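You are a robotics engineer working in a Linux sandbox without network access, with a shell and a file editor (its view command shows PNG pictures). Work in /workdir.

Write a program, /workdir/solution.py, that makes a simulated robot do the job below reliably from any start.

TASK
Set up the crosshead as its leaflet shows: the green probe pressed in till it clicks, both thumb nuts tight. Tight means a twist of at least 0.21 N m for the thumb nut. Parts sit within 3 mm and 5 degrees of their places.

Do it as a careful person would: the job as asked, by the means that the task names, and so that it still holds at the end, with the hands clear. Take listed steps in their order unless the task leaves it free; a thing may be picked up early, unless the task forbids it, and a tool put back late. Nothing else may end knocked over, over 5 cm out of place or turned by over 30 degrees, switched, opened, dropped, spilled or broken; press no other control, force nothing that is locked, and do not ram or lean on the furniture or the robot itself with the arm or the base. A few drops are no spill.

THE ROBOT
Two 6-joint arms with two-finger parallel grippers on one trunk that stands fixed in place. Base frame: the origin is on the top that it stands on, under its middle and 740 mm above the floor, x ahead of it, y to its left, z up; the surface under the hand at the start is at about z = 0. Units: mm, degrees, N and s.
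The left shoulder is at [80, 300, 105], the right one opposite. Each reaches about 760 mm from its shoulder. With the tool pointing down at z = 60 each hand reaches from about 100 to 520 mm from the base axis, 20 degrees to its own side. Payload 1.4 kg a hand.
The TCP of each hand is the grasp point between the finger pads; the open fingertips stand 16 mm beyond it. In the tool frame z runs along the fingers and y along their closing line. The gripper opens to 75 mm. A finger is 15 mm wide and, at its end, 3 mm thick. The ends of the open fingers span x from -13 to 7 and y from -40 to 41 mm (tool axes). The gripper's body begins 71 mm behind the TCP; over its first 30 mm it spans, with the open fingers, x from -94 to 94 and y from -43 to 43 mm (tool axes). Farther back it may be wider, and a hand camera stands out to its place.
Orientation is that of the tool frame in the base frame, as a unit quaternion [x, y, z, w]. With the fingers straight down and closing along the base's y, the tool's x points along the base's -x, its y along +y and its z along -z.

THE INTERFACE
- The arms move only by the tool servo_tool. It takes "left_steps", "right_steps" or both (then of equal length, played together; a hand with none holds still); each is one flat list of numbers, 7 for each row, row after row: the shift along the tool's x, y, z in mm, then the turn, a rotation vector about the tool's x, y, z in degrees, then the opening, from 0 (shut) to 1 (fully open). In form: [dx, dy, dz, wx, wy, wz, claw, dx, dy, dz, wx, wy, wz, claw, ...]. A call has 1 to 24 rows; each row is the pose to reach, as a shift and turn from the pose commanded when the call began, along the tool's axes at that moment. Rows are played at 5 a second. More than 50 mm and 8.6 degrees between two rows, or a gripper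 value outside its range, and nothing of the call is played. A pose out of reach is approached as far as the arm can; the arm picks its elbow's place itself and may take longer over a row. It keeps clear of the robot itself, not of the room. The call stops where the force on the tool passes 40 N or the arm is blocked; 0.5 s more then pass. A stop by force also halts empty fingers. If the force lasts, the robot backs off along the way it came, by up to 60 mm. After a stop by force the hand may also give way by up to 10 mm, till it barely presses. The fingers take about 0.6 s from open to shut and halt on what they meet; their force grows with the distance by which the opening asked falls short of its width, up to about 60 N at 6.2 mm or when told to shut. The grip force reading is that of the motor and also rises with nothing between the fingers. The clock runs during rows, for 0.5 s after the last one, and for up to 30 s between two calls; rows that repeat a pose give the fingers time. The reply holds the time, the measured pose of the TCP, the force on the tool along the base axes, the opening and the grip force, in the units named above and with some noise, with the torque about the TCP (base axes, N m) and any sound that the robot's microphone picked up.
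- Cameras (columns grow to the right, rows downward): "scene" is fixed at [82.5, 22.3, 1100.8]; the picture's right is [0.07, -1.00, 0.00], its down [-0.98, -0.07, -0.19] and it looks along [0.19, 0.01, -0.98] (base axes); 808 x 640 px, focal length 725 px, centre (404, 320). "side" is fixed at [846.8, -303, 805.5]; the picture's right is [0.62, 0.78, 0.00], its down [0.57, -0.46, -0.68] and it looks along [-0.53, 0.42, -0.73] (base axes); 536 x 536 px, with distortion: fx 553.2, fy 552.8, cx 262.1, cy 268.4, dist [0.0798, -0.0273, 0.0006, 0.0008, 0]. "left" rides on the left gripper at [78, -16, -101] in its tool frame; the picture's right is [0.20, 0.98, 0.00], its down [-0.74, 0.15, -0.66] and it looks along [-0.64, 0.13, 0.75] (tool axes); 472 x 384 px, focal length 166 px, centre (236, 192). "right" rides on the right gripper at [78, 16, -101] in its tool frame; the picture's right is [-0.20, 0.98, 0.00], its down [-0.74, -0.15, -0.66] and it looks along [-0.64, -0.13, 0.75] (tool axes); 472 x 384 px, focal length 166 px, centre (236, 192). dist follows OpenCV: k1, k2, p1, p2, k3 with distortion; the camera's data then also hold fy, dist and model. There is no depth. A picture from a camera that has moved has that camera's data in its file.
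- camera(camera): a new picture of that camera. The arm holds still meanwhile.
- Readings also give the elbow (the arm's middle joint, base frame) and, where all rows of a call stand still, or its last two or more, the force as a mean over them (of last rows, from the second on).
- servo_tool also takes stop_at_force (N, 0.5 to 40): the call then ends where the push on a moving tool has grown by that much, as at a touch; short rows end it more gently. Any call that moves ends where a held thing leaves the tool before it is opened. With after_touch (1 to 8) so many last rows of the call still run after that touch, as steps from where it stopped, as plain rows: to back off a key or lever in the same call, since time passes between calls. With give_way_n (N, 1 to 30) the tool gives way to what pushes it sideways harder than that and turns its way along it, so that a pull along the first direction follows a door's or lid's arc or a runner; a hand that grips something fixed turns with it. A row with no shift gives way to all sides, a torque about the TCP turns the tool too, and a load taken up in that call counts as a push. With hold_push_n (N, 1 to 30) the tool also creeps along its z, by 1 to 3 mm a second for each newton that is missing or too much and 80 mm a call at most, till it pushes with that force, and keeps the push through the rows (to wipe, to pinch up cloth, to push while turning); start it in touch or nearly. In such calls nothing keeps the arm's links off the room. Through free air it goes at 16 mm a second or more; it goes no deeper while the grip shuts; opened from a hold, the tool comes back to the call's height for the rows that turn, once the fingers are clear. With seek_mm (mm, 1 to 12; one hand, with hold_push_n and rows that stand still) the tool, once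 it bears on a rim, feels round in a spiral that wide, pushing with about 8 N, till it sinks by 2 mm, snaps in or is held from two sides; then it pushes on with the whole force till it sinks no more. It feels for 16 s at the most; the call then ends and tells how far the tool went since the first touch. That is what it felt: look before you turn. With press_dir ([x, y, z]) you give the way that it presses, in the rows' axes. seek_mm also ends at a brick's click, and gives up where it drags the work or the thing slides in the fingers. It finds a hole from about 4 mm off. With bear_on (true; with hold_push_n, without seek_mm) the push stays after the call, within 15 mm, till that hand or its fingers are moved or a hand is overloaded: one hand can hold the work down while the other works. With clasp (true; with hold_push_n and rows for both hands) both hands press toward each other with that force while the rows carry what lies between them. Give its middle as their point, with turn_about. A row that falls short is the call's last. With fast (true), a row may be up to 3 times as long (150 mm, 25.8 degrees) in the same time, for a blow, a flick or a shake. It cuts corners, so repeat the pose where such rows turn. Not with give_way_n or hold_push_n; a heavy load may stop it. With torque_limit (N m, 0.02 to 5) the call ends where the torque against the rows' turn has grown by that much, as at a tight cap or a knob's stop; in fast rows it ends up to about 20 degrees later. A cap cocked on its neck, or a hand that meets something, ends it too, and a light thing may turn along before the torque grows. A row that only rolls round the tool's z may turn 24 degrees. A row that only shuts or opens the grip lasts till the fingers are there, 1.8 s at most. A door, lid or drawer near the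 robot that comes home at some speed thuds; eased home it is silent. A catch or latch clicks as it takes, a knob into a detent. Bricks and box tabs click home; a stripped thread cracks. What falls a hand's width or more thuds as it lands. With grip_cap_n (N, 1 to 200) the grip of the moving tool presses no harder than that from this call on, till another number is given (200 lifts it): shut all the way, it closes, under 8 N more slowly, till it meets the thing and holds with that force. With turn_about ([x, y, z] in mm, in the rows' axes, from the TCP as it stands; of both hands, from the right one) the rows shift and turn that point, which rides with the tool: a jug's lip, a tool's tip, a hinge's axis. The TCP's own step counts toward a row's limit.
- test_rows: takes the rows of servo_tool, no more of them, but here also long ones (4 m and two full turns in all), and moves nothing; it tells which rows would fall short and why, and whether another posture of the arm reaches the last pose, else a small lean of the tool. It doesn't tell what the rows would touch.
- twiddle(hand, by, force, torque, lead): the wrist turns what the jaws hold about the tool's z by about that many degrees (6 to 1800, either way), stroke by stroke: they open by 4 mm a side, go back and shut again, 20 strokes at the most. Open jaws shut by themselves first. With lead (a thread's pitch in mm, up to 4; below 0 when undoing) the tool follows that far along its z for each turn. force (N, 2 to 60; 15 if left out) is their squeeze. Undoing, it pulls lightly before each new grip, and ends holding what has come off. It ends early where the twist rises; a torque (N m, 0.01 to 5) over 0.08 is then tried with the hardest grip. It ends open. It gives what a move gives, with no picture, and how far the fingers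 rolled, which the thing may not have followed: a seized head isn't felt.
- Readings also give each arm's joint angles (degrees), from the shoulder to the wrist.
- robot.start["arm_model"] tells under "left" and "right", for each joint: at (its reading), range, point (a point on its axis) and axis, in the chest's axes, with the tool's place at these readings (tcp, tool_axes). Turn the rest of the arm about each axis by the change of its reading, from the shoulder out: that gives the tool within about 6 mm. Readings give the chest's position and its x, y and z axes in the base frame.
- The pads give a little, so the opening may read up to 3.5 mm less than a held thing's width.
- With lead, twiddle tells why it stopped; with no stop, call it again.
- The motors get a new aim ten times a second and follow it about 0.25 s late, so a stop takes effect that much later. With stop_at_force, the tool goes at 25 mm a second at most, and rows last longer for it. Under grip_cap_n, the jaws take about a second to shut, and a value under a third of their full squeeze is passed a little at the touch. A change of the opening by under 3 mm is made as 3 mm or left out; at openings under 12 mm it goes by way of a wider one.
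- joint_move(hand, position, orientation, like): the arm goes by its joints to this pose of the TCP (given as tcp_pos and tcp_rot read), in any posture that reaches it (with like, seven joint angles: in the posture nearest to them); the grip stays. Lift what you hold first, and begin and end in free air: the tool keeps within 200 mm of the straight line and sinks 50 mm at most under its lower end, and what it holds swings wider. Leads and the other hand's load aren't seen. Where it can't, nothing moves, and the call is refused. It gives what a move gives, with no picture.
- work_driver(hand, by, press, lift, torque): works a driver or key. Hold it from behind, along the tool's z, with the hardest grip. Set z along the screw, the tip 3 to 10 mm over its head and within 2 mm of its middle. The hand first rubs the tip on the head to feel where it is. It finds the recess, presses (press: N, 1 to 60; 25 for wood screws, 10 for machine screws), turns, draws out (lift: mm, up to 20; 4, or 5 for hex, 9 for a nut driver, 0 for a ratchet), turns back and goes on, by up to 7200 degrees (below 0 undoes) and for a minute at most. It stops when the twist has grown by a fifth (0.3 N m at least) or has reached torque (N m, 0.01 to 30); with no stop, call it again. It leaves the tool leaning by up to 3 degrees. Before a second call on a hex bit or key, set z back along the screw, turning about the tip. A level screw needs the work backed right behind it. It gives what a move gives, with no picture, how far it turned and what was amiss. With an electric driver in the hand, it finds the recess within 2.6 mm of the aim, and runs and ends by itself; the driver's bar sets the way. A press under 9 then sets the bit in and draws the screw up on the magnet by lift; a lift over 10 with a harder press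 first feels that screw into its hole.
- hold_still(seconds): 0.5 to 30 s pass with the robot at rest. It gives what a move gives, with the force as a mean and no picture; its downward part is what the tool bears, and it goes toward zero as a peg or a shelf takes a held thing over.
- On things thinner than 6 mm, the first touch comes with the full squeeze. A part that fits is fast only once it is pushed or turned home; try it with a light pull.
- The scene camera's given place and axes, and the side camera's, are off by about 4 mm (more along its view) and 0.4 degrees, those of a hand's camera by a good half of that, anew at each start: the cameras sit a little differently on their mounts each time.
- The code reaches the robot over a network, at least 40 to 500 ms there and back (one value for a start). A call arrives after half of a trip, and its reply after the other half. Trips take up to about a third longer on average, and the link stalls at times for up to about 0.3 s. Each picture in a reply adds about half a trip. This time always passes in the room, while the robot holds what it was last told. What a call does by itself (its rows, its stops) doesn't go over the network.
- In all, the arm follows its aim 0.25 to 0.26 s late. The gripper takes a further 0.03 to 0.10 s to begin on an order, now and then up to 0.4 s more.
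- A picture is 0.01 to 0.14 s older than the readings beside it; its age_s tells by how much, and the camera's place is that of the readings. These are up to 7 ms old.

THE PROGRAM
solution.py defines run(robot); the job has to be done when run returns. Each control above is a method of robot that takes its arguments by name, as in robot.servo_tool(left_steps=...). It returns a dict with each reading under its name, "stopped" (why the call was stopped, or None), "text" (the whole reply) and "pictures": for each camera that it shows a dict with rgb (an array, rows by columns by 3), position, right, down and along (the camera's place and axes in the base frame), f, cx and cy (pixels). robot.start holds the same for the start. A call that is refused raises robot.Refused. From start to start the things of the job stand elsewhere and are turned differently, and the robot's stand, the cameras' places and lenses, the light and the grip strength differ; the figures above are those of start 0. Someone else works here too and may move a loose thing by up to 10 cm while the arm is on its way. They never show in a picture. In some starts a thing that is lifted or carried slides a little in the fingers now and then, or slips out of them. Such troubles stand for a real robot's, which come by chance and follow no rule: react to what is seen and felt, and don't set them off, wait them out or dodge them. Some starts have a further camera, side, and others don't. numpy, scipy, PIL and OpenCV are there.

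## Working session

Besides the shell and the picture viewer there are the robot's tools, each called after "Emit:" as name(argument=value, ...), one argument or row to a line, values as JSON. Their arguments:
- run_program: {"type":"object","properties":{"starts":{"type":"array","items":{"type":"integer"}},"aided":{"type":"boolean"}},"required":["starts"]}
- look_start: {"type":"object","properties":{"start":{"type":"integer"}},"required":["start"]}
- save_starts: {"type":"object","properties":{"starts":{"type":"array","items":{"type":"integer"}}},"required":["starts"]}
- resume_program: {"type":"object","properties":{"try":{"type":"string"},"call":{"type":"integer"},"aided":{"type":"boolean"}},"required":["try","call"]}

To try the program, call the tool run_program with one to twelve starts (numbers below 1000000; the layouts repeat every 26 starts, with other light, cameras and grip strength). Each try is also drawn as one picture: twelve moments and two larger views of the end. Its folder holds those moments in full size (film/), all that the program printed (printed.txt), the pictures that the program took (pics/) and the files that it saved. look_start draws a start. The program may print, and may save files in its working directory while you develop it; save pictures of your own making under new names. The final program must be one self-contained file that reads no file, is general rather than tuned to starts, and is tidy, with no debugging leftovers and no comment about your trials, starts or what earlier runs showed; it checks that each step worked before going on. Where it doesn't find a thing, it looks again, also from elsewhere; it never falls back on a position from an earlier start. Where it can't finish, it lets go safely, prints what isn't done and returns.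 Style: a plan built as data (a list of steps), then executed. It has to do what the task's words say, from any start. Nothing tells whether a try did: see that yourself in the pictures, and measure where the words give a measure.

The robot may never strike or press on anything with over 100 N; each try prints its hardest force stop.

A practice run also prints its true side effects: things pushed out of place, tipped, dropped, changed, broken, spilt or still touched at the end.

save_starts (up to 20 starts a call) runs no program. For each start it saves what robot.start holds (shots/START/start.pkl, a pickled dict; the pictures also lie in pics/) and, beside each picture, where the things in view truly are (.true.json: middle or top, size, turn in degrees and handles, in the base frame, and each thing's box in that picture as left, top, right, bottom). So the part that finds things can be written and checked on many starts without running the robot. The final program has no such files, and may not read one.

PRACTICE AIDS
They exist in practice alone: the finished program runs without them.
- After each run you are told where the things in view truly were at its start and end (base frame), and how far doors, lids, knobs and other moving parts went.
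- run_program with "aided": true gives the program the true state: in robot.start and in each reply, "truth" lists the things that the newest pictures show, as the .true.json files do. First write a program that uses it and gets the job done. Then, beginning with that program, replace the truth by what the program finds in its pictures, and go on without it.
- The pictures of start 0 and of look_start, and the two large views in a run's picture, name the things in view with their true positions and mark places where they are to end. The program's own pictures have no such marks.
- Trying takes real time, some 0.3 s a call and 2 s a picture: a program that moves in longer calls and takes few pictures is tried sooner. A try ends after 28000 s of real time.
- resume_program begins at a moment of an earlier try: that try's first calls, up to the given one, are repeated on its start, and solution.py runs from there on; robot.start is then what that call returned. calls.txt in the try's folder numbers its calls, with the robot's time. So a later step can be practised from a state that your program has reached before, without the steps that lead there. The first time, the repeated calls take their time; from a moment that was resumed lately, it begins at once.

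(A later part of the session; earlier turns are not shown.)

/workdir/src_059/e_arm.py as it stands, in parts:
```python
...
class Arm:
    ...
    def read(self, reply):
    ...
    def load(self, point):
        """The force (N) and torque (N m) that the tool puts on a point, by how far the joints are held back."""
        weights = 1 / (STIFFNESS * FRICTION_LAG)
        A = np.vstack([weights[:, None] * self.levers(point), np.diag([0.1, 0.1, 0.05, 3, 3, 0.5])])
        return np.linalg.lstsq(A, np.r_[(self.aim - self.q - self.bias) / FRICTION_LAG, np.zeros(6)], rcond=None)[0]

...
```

View /workdir/runs/065_start248/film.png

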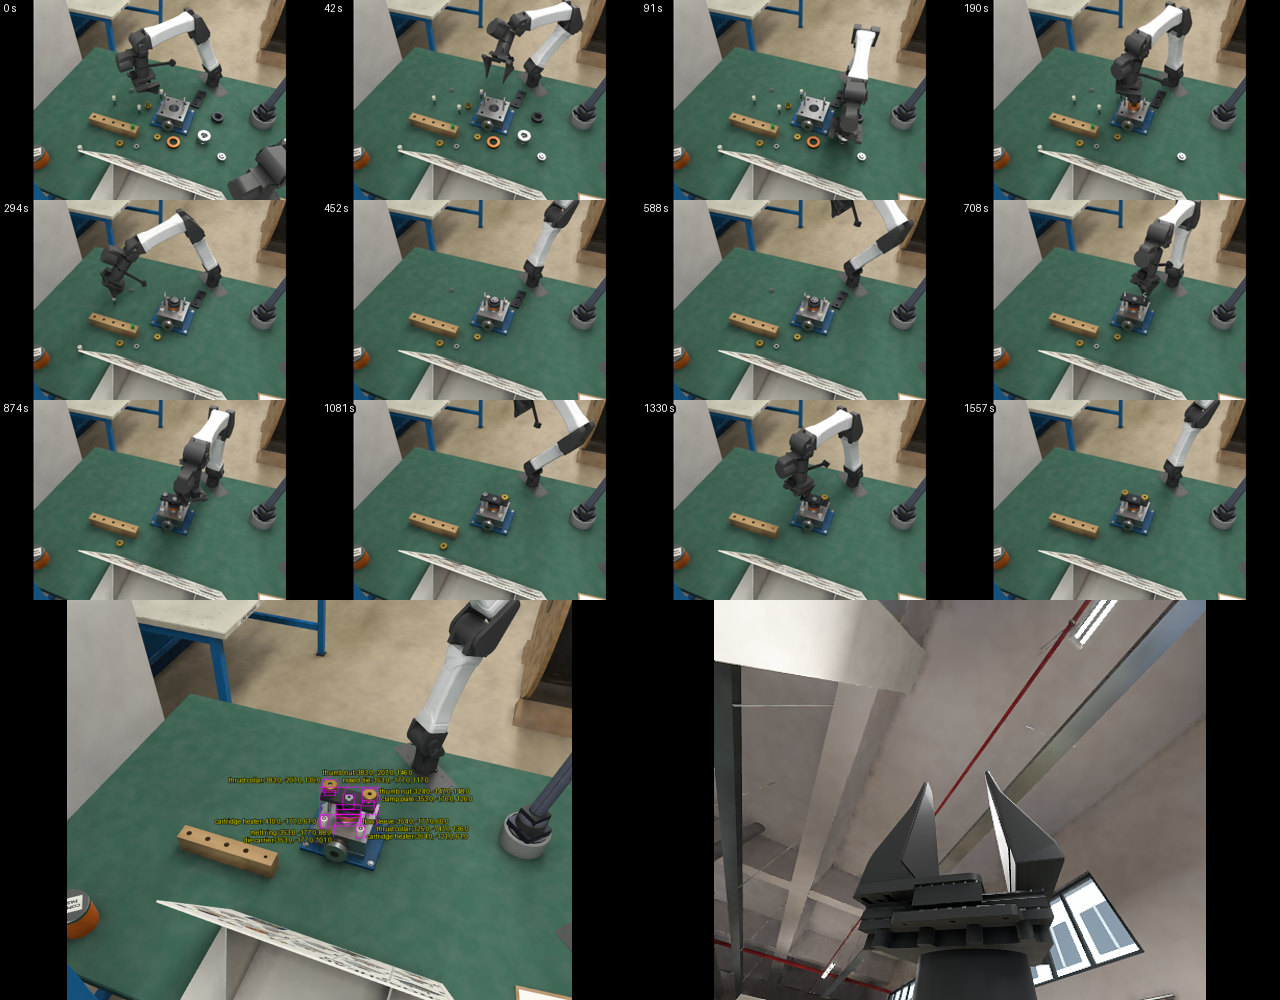

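```bash
cd /workdir; ls runs/065_start248 runs/065_start248/film; for r in runs/065_start2*; do echo $r $(ls $r/pics | grep -c "scene.png") $(cat $r/printed.txt | tail -1); done; head -5 runs/065_start248/calls.txt; grep -c . runs/065_start248/calls.txt; grep -v "servo_tool$\|camera$\|joint_move$\|test_rows$\|hold_still$" runs/065_start2*/calls.txt | head -20
```

```text
runs/065_start248:
calls.txt
film
film.png
pics
printed.txt
solution.py

runs/065_start248/film:
00_0s.png
01_42s.png
02_91s.png
03_190s.png
04_294s.png
05_452s.png
06_588s.png
07_708s.png
08_874s.png
09_1081s.png
10_1330s.png
11_1557s.png
runs/065_start237 4 The crosshead is set up.
runs/065_start238 3 The crosshead is set up.
runs/065_start239 3 The crosshead is set up.
runs/065_start240 17 The crosshead is set up.
runs/065_start241 3 The crosshead is set up.
runs/065_start242 3 The crosshead is set up.
runs/065_start243 5 The crosshead is set up.
runs/065_start244 5 The crosshead is set up.
runs/065_start245 3 The crosshead is set up.
runs/065_start246 3 The crosshead is set up.
runs/065_start247 4 The crosshead is set up.
runs/065_start248 10 The crosshead is set up.
1 5.3 s servo_tool
2 10.4 s servo_tool
3 10.5 s camera
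4 12.3 s camera
5 19.6 s servo_tool
1241
```

```bash
cd /workdir; python - <<'E'
import glob,os,json,cv2,numpy as np
fs=sorted(glob.glob('runs/065_start248/pics/*.png'),key=lambda f:int(os.path.basename(f).split('_')[0]))
print([os.path.basename(f) for f in fs[-14:]],[os.path.basename(f) for f in fs if 'scene' in f])
def crop(f,half,p=(297,-177,80)):
    P=json.load(open(f[:-3]+'json')); im=cv2.imread(f)
    d=np.array(p)-P['position']; z=d@P['along']; u=P['cx']+P['f']*(d@P['right'])/z; v=P['cy']+P['f']*(d@P['down'])/z
    k=200/half; M=np.array([[k,0,k*(half-u)],[0,k,k*(half-v)]])
    o=cv2.warpAffine(im,M,(400,400),flags=cv2.INTER_CUBIC); cv2.circle(o,(200,200),45,(0,0,255),1); cv2.putText(o,os.path.basename(f),(4,16),0,.6,(0,255,255),2); return o
sc=[f for f in fs if 'scene' in f][-1]
hand=[f for f in fs if 'right' in f or 'left' in f][-3:]
cv2.imwrite('tmp/a.png',np.hstack([crop(sc,70)]+[crop(f,90) for f in hand]))
E
```

```text
['948_right.png', '950_right.png', '953_right.png', '958_right.png', '964_right.png', '970_right.png', '975_right.png', '981_right.png', '985_right.png', '987_right.png', '1054_right.png', '1056_right.png', '1184_right.png', '1287_right.png'] ['000_scene.png', '005_scene.png', '006_scene.png', '469_scene.png', '541_scene.png', '602_scene.png', '666_scene.png', '868_scene.png', '892_scene.png', '914_scene.png']
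```

View /workdir/tmp/a.png

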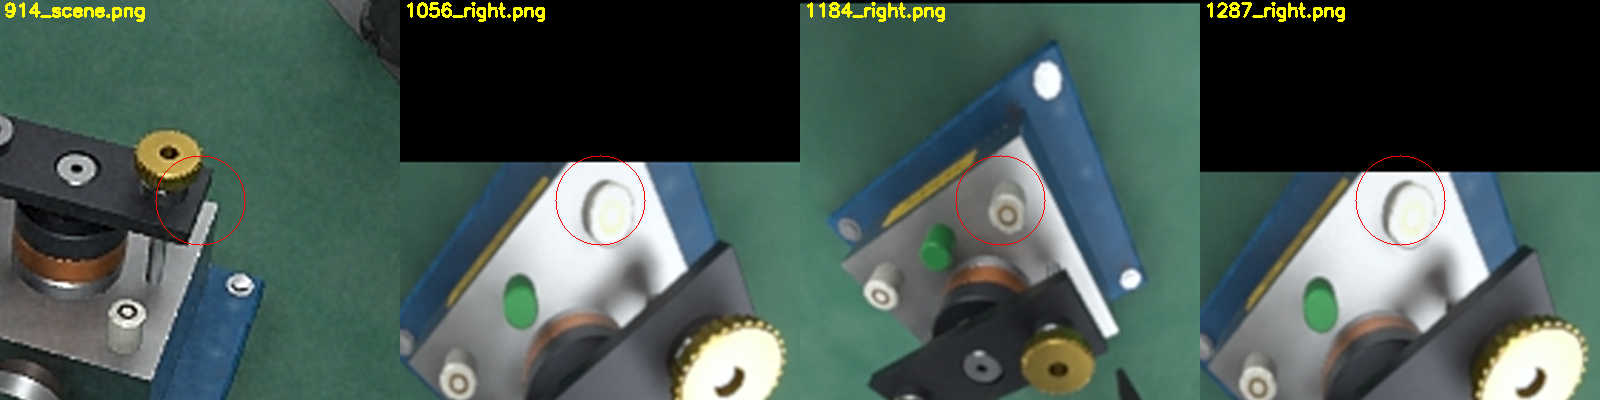

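```bash
cd /workdir; cat > dev/t93.py <<'E'
import glob,os,json,cv2,numpy as np,re
tiles=[]
for r in sorted(glob.glob('runs/065_start2*')):
    calls=[l.split() for l in open(r+'/calls.txt')]
    fs=sorted(glob.glob(r+'/pics/*.png'),key=lambda f:int(os.path.basename(f).split('_')[0]))
    fs=[f for f in fs if not os.path.basename(f).startswith('000')]
    cams=[c for c in calls if c[3]=='camera']
    ok=len(cams)==len(fs)
    jm=[(int(c[0]),float(c[1])) for c in calls if c[3]=='joint_move']
    sc=[(int(c[0]),float(c[1])) for c,f in zip(cams,fs) if 'scene' in f]
    print(r[-3:],ok,len(cams),len(fs),'joint_moves',jm,'scene',sc[2:])
E
python dev/t93.py; python - <<'E'
import json,glob
f=sorted(glob.glob('/workdir/runs/065_start240/pics/*right.json'))[5]; print(open(f).read()[:700])
E
```

```text
237 True 133 133 joint_moves [] scene [(7, 23.9)]
238 True 130 130 joint_moves [(325, 427.9)] scene []
239 True 137 137 joint_moves [(331, 428.2), (419, 527.7), (510, 673.4)] scene []
240 True 225 225 joint_moves [(129, 192.6), (131, 197.7), (336, 445.9), (556, 748.5), (805, 1351.5)] scene [(133, 202.9), (558, 753.5), (575, 796.3), (591, 842.6), (616, 904.9), (639, 955.6), (667, 1025.8), (690, 1087.2), (717, 1145.3), (736, 1195.9), (763, 1254.9), (788, 1312.3), (809, 1363.3), (830, 1420.4)]
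241 True 139 139 joint_moves [] scene []
242 True 141 141 joint_moves [(318, 430.4), (322, 439.3)] scene []
243 True 157 157 joint_moves [(384, 563.2), (416, 607.6)] scene [(94, 163.8), (638, 881.3)]
244 True 161 161 joint_moves [(95, 214.4), (97, 219.5), (419, 750.3)] scene [(44, 117.5), (99, 225.2)]
245 True 138 138 joint_moves [(27, 60.5), (120, 197.4)] scene []
246 True 141 141 joint_moves [] scene []
247 True 149 149 joint_moves [] scene [(347, 519.2)]
248 True 164 164 joint_moves [(834, 1000.5)] scene [(426, 486.4), (497, 539.5), (557, 588.5), (620, 637.6), (815, 936.0), (838, 1012.7), (859, 1081.1)]
{"position": [137.6, -206.2, 164.9], "right": [-0.2068, 0.9676, 0.1445], "down": [0.0384, -0.1396, 0.9895], "along": [0.9777, 0.2101, -0.0083], "f": 165.6, "cx": 236.0, "cy": 192.0, "age_s": 0.016}
```

```bash
cd /workdir; cat > dev/t94.py <<'E'
import glob,os,json,cv2,numpy as np,sys
def pics(s):
    r='runs/065_start%d'%s
    calls=[l.split() for l in open(r+'/calls.txt')]
    fs=sorted(glob.glob(r+'/pics/*.png'),key=lambda f:int(os.path.basename(f).split('_')[0]))
    fs=[f for f in fs if not os.path.basename(f).startswith('000')]
    return [(int(c[0]),f) for c,f in zip([c for c in calls if c[3]=='camera'],fs)]
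def tile(s,call,after=False):
    P=pics(s); c,f=[p for p in P if p[0]>=call][0] if after else [p for p in P if p[0]<call and 'scene' not in p[1]][-1]
    im=cv2.imread(f); im=cv2.resize(im[20:330,60:420] if 'scene' not in f else im,(300,258),interpolation=cv2.INTER_AREA); cv2.putText(im,'%d c%d (%d)'%(s,c,call),(4,16),0,.55,(0,255,255),2); return im
ev=eval(sys.argv[1]); T=[tile(*e) for e in ev]
while len(T)%6: T.append(0*T[0])
cv2.imwrite('tmp/a.png',np.vstack([np.hstack(T[i:i+6]) for i in range(0,len(T),6)]))
E
python dev/t94.py "[(238,325),(239,331),(239,419),(239,510),(240,129),(240,336),(240,556),(240,575),(240,616),(240,717),(240,805),(240,830),(242,318),(243,94),(243,384),(243,416),(243,638),(244,44),(244,95),(244,419),(245,27),(245,120),(247,347),(248,426),(248,497),(248,557),(248,620),(248,815),(248,834),(248,859)]"
```

```text
(no output)
```

View /workdir/tmp/a.png

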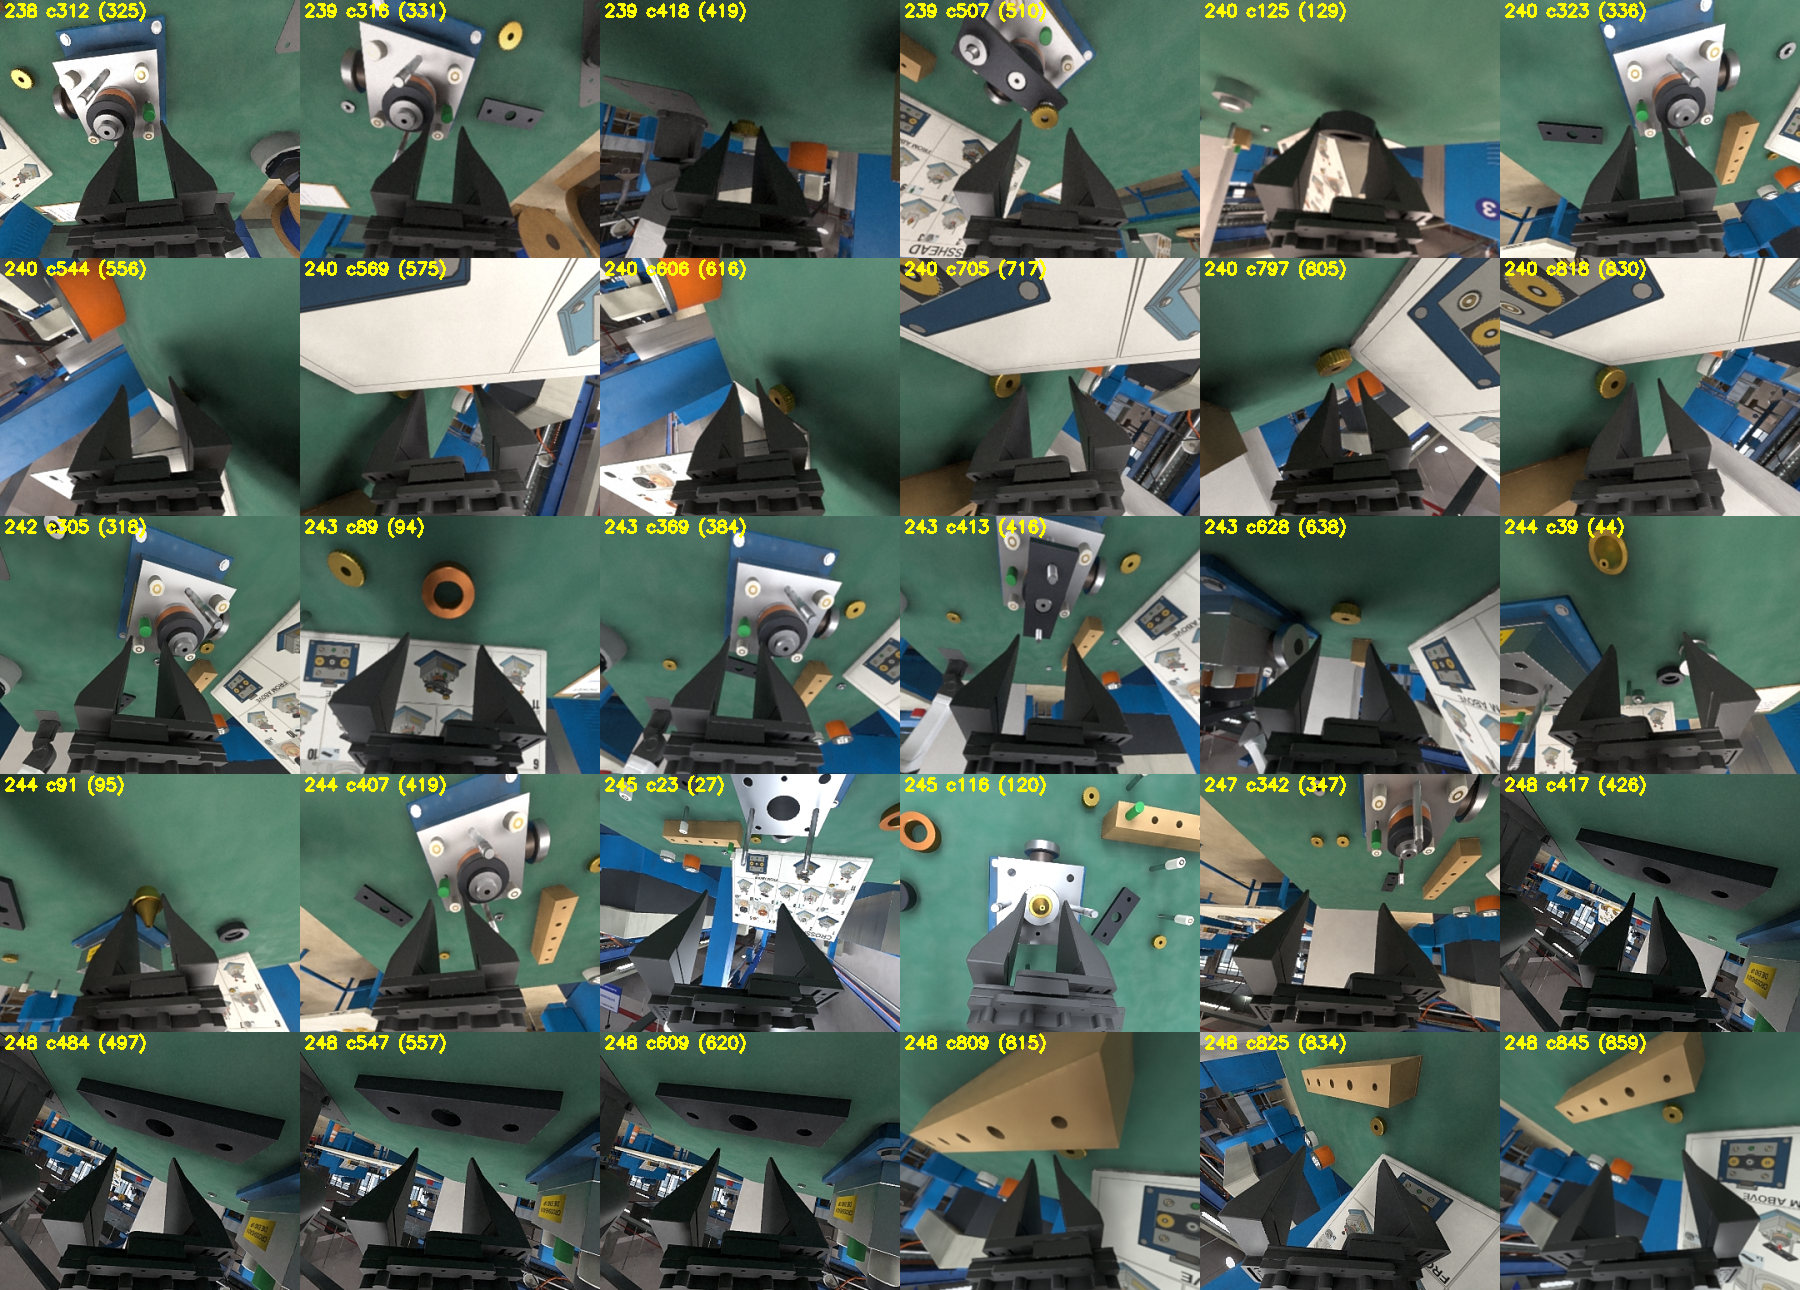

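```bash
cd /workdir; python - <<'E'
import sys; sys.argv=['x','[(240,129)]']
exec(open('dev/t94.py').read())
T=[]
for s,c in ((240,133),(244,99),(244,44),(247,347)):
    P=[p for p in pics(s) if 'scene' in p[1]]
    a=cv2.imread(P[0][1] if len(P)<2 else P[1][1] if False else [p for p in P if p[0]<c][-1][1]); b=cv2.imread([p for p in P if p[0]>=c][0][1])
    if s==240 or c==99 or True:
        t=np.vstack([cv2.resize(x[60:600,120:720],(450,405),interpolation=cv2.INTER_AREA) for x in (a,b)]); cv2.putText(t,'%d before / at %d'%(s,c),(4,16),0,.55,(0,255,255),2); T.append(t)
cv2.imwrite('tmp/a.png',np.hstack(T))
E
sed -n 1,135p solution.py
```

```text
"""Sets up the extrusion crosshead as its leaflet shows.

Units are mm, degrees, N and s. A pose is a 4 x 4 matrix in the base frame.
"""
import contextlib
import functools
import itertools
import re
from dataclasses import dataclass, field, replace

import cv2
import numpy as np
from scipy.optimize import least_squares
from scipy.spatial.transform import Rotation

# ---------------------------------------------------------------- geometry

UP = np.array([0.0, 0.0, 1.0])
norm = np.linalg.norm


def unit(v):
    return v / np.maximum(norm(v, axis=-1, keepdims=True), 1e-9)


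def about(axis, degrees):
    """Rotation matrices about a coordinate axis (0, 1 or 2), for one angle or many."""
    a = np.radians(degrees)
    i, j = (axis + 1) % 3, (axis + 2) % 3
    R = np.zeros(np.shape(a) + (3, 3))
    R[..., axis, axis] = 1
    R[..., i, i] = R[..., j, j] = np.cos(a)
    R[..., j, i] = np.sin(a)
    R[..., i, j] = -np.sin(a)
    return R


def pose(R=np.eye(3), p=(0, 0, 0)):
    T = np.zeros(np.broadcast_shapes(np.shape(R)[:-2], np.shape(p)[:-1]) + (4, 4))
    T[..., :3, :3], T[..., :3, 3], T[..., 3, 3] = R, p, 1
    return T


def inverse(T):
    return np.linalg.inv(T)


def carry(T, points):
    return np.asarray(points, float) @ T[:3, :3].T + T[:3, 3]


def twist(d):
    """The pose of a shift and a rotation vector in degrees."""
    return pose(cv2.Rodrigues(np.radians(np.asarray(d[3:6], float)))[0], d[:3])


def untwist(T):
    turn = Rotation.from_matrix(T[..., :3, :3]).as_rotvec(degrees=True)
    return np.concatenate([T[..., :3, 3], turn], -1)


def shifted(T, shift):
    return pose(T[:3, :3], T[:3, 3] + shift)


def raised(T, height):
    return pose(p=height * UP) @ T


def turned(T, rotation, point):
    """T turned by a rotation of the base frame about a point."""
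    return pose(rotation @ T[:3, :3], point + rotation @ (T[:3, 3] - point))


def between(A, B, share):
    return A @ twist(untwist(inverse(A) @ B) * share)


def aligning(a, b):
    """The smallest rotation that takes direction a to direction b."""
    axis = np.cross(a, b)
    return cv2.Rodrigues(unit(axis) * np.arctan2(norm(axis), a @ b))[0]


def lying(T):
    return T[2, 2] < 0.7


def upside_down(T):
    return T[2, 2] < -0.7


def on_its_side(T):
    return lying(T) and not upside_down(T)


def level(T):
    """T stood plumb about its origin."""
    return pose(aligning(T[:3, 2], -UP if upside_down(T) else UP) @ T[:3, :3], T[:3, 3])


def wrap(degrees):
    return (degrees + 180) % 360 - 180


def to_segment(points, a, b):
    share = np.clip(((points - a) * (b - a)).sum(-1) / ((b - a) ** 2).sum(-1), 0, 1)
    return norm(points - a - share[..., None] * (b - a), axis=-1)


def bearing(v):
    return float(np.degrees(np.arctan2(v[1], v[0])))


def flat(x, y, yaw=0.0, z=0.0):
    return pose(about(2, yaw), (x, y, z))


def spokes(count):
    a = np.arange(count) * 2 * np.pi / count
    return np.stack([np.cos(a), np.sin(a), 0 * a], 1)


def lattice(xs, ys, zs):
    return np.array(list(itertools.product(xs, ys, zs)), float)


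# ---------------------------------------------------------------- shapes


@dataclass
class Shape:
    """A solid made of upright cones and boxes, with the edges by which it is seen.

    A rim's or an outline's last number tells whether the picture is brighter
```

View /workdir/tmp/a.png

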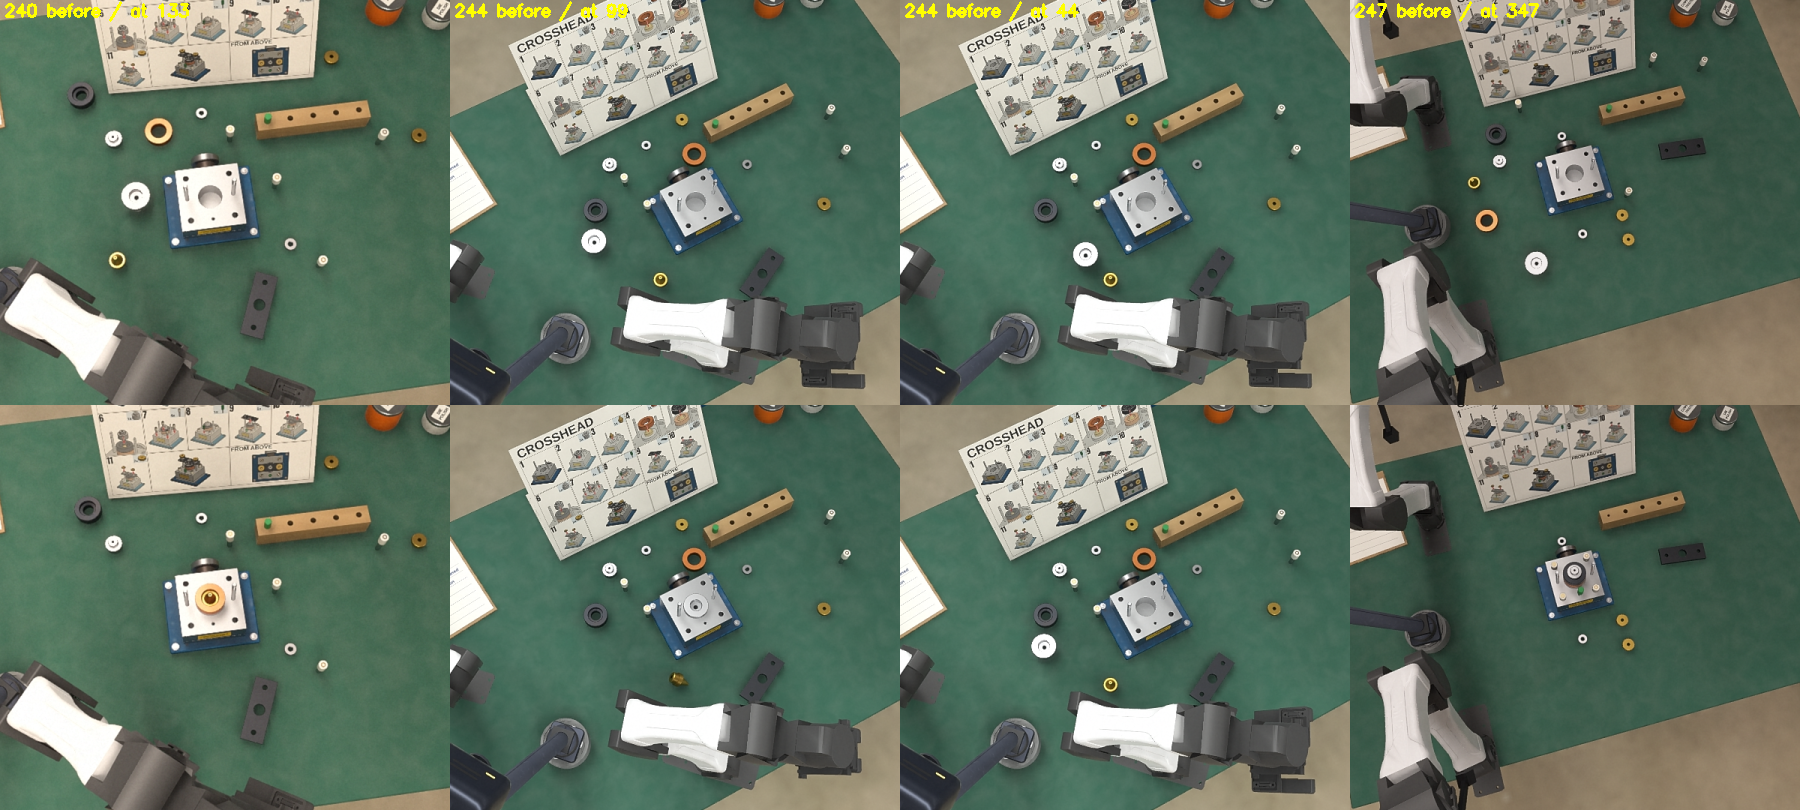

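```bash
cd /workdir; grep -n "open(\|pickle\|truth\|dbg\|imwrite\|print(\|TODO\|start [0-9]\|trial" solution.py; grep -n "#" solution.py | grep -v "# -----" | cut -c1-170; sed -n 125,176p src/h_work.py; python -m pyflakes solution.py 2>&1 | head
```

```text
1445:    def swing_open(self, heading):
1455:        self.swing_open(heading)
1484:        self.swing_open(self.middle)
2243:            print(f"Stopped: {trouble}. Not done: {', '.join(left.title for left in PLAN[done:])}.")
2245:    print("The crosshead is set up.")
139:    cones: tuple = ()     # x, y, z0, z1, r0, r1
140:    boxes: tuple = ()     # x, y, z0, z1, half x, half y
141:    bores: tuple = ()     # x, y, z0, z1, r
142:    rims: tuple = ()      # x, y, z, r, contrast
143:    outlines: tuple = ()  # z, half x, half y, contrast
144:    flanks: tuple = ()    # z0, z1, r0, r1
145:    under: tuple = ()     # z, r: rims that count only in a view from the side or from below
253:TUMBLES = {  # the tilts at which a part may come to rest when it falls over
256:OVERTURNED = {  # the edges by which parts are known when they stand upside down
275:    trust: float = 1.0  # how sure it is that the thing is there
489:MOTOR = np.array([-68.0, 0.0, 71.0])  # the middle of the motor that stands out from the wrist
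502:        self.low, self.high = self.range.copy()  # as far as plans may go
558:                   (0, -20, 7.5, 7.5), (TIP, -6, 6.5, 3)])  # z, back edge, front edge, thickness
618:FRICTION_LAG = 0.2  # degrees by which a joint trails its command
619:STIFFNESS = np.radians([80, 80, 80, 10, 10, 10])  # N m for each degree between a joint and its command
621:SAG = np.array([0, 0.015, 0.008, 0, -0.012, 0])  # share by which a joint truly turns more than its motor
1118:GRIPS = {  # width between the pads; height of the fingertips over the part's foot, from above and from below
1121:OTHER_GRIPS = {"heater": [(0, 0, 6)], "plate": [(x, 0, 0) for x in (-38, -20, 20, 38)]}  # shifts of the fingertips
1122:BANKS = (0, 10, -10, 20, -20)  # tilts of the closing line, for parts that level fingers cannot get at
1252:    margin = 9 if thing.shape.boxes else 1.5  # a straight edge may run askew under the fingers
1321:PITCH = 1.25    # of the studs' thread
1322:NUT_GRIP = 7.0  # how much lower than for carrying a nut is gripped for turning
1323:TIGHT = 0.45    # N m, well over the least that is asked, as it is felt through the joints
1332:    entry: float       # where the part meets its hole or stud
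1333:    rise: float        # where it hangs clear over everything
1334:    rest: float = 0.0  # where it comes to rest before it is pressed or screwed home
1335:    drop: float = 0.0  # where it is let go, if a push would tip what it rests on
1359:        self.drift = np.array([2.3 * hold.grip[0, 2], 0])  # a part that lands slides on, as the wrist gives
1408:        # A shallow seat shows only by feel: against the height felt in the touch before, the first one beside it.
1490:PARKED = np.array([0.0, -15, 57, -30, 90, 0])  # upright over the base, out of the other arm's way
1491:FOLDED = [np.array([swing, -35, 88, 81, 90, 0.0]) for swing in (-75, -140, 0)]  # close over the base, hiding little
1493:EASY = 14.0         # the cost up to which a hold is taken without a closer search
1494:SURE = 0.6          # the trust from which a part is not looked for any further
1507:        self.doubts, self.upset = [], set()  # parts that a close look did not find; kinds that may have fallen over
        return self.middle + wrap(bearing(self.arm.pose[:, 1]) - 90 - self.middle)

    @property
    def twist(self):
        return -self.arm.load(self.place)[5]

    def swing(self, heading, pace):
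        headings = np.linspace(self.heading, heading, int(abs(heading - self.heading) / pace) + 2)[1:]
        return self.arm.follow(self.arm.posture(grasp("nut", self.place, self.tilt, headings)), free=False, fast=True)

    def swing_open(self, heading):
        self.arm.set_opening(46)
        self.arm.anchor()
        if self.swing(heading, 22):
            raise Trouble("the hand met something by the nut")

    def regrip(self, force):
        """Lets go, swings back, by whole flats of the nut if it can, and grips; returns whether it has the nut."""
        back = self.first + 2 - self.heading
        heading = self.heading + (back // 45 * 45 if self.gripped and back > 45 else back - 2)
        self.swing_open(heading)
        self.arm.settle(grasp("nut", self.place, self.tilt, heading), tolerance=1.5)
        self.gripped = True
        self.arm.set_opening(0, grip_cap_n=force)
        return 25 < self.arm.width < 32

    def turn(self, degrees, pace):
        """Turns clockwise as far as asked or as the stroke goes; returns how far."""
        before = self.heading
        self.swing(max(before - degrees, self.last), pace)
        return before - self.heading

    def tighten(self, drag):
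        """One stroke with the full grip; returns whether the twist beyond the joints' drag came to stay high."""
        if not self.regrip(200):
            raise Trouble("the fingers missed the nut")
        twists = [0.13] * 3
        while self.heading > self.last + 3 and min(twists[-3:]) < TIGHT and len(twists) < 150:
            if max(twists[-2:]) < 0.1:
                self.turn(12, 4)
            else:
                self.arm.bear(self.place, 0, drag + min(twists[-1] + 0.3, TIGHT + 0.2), rows=2)
            if self.arm.guessing:
                return twists[-1] > 0.75 * TIGHT
            twists.append(self.twist - drag)
            dbg("twist", self.heading, self.arm.width, twists[-1], self.arm.reply[self.arm.side + "_wrist_torque"][2])
        self.arm.bear(self.place)
        return min(twists[-3:]) >= TIGHT

    def leave(self):
        self.swing_open(self.middle)
        self.arm.withdraw(30)
python3.13: No module named pyflakes
```

```bash
cd /workdir; cp solution.py final_065.py; cp -r src src_065
```

```text
(no output)
```

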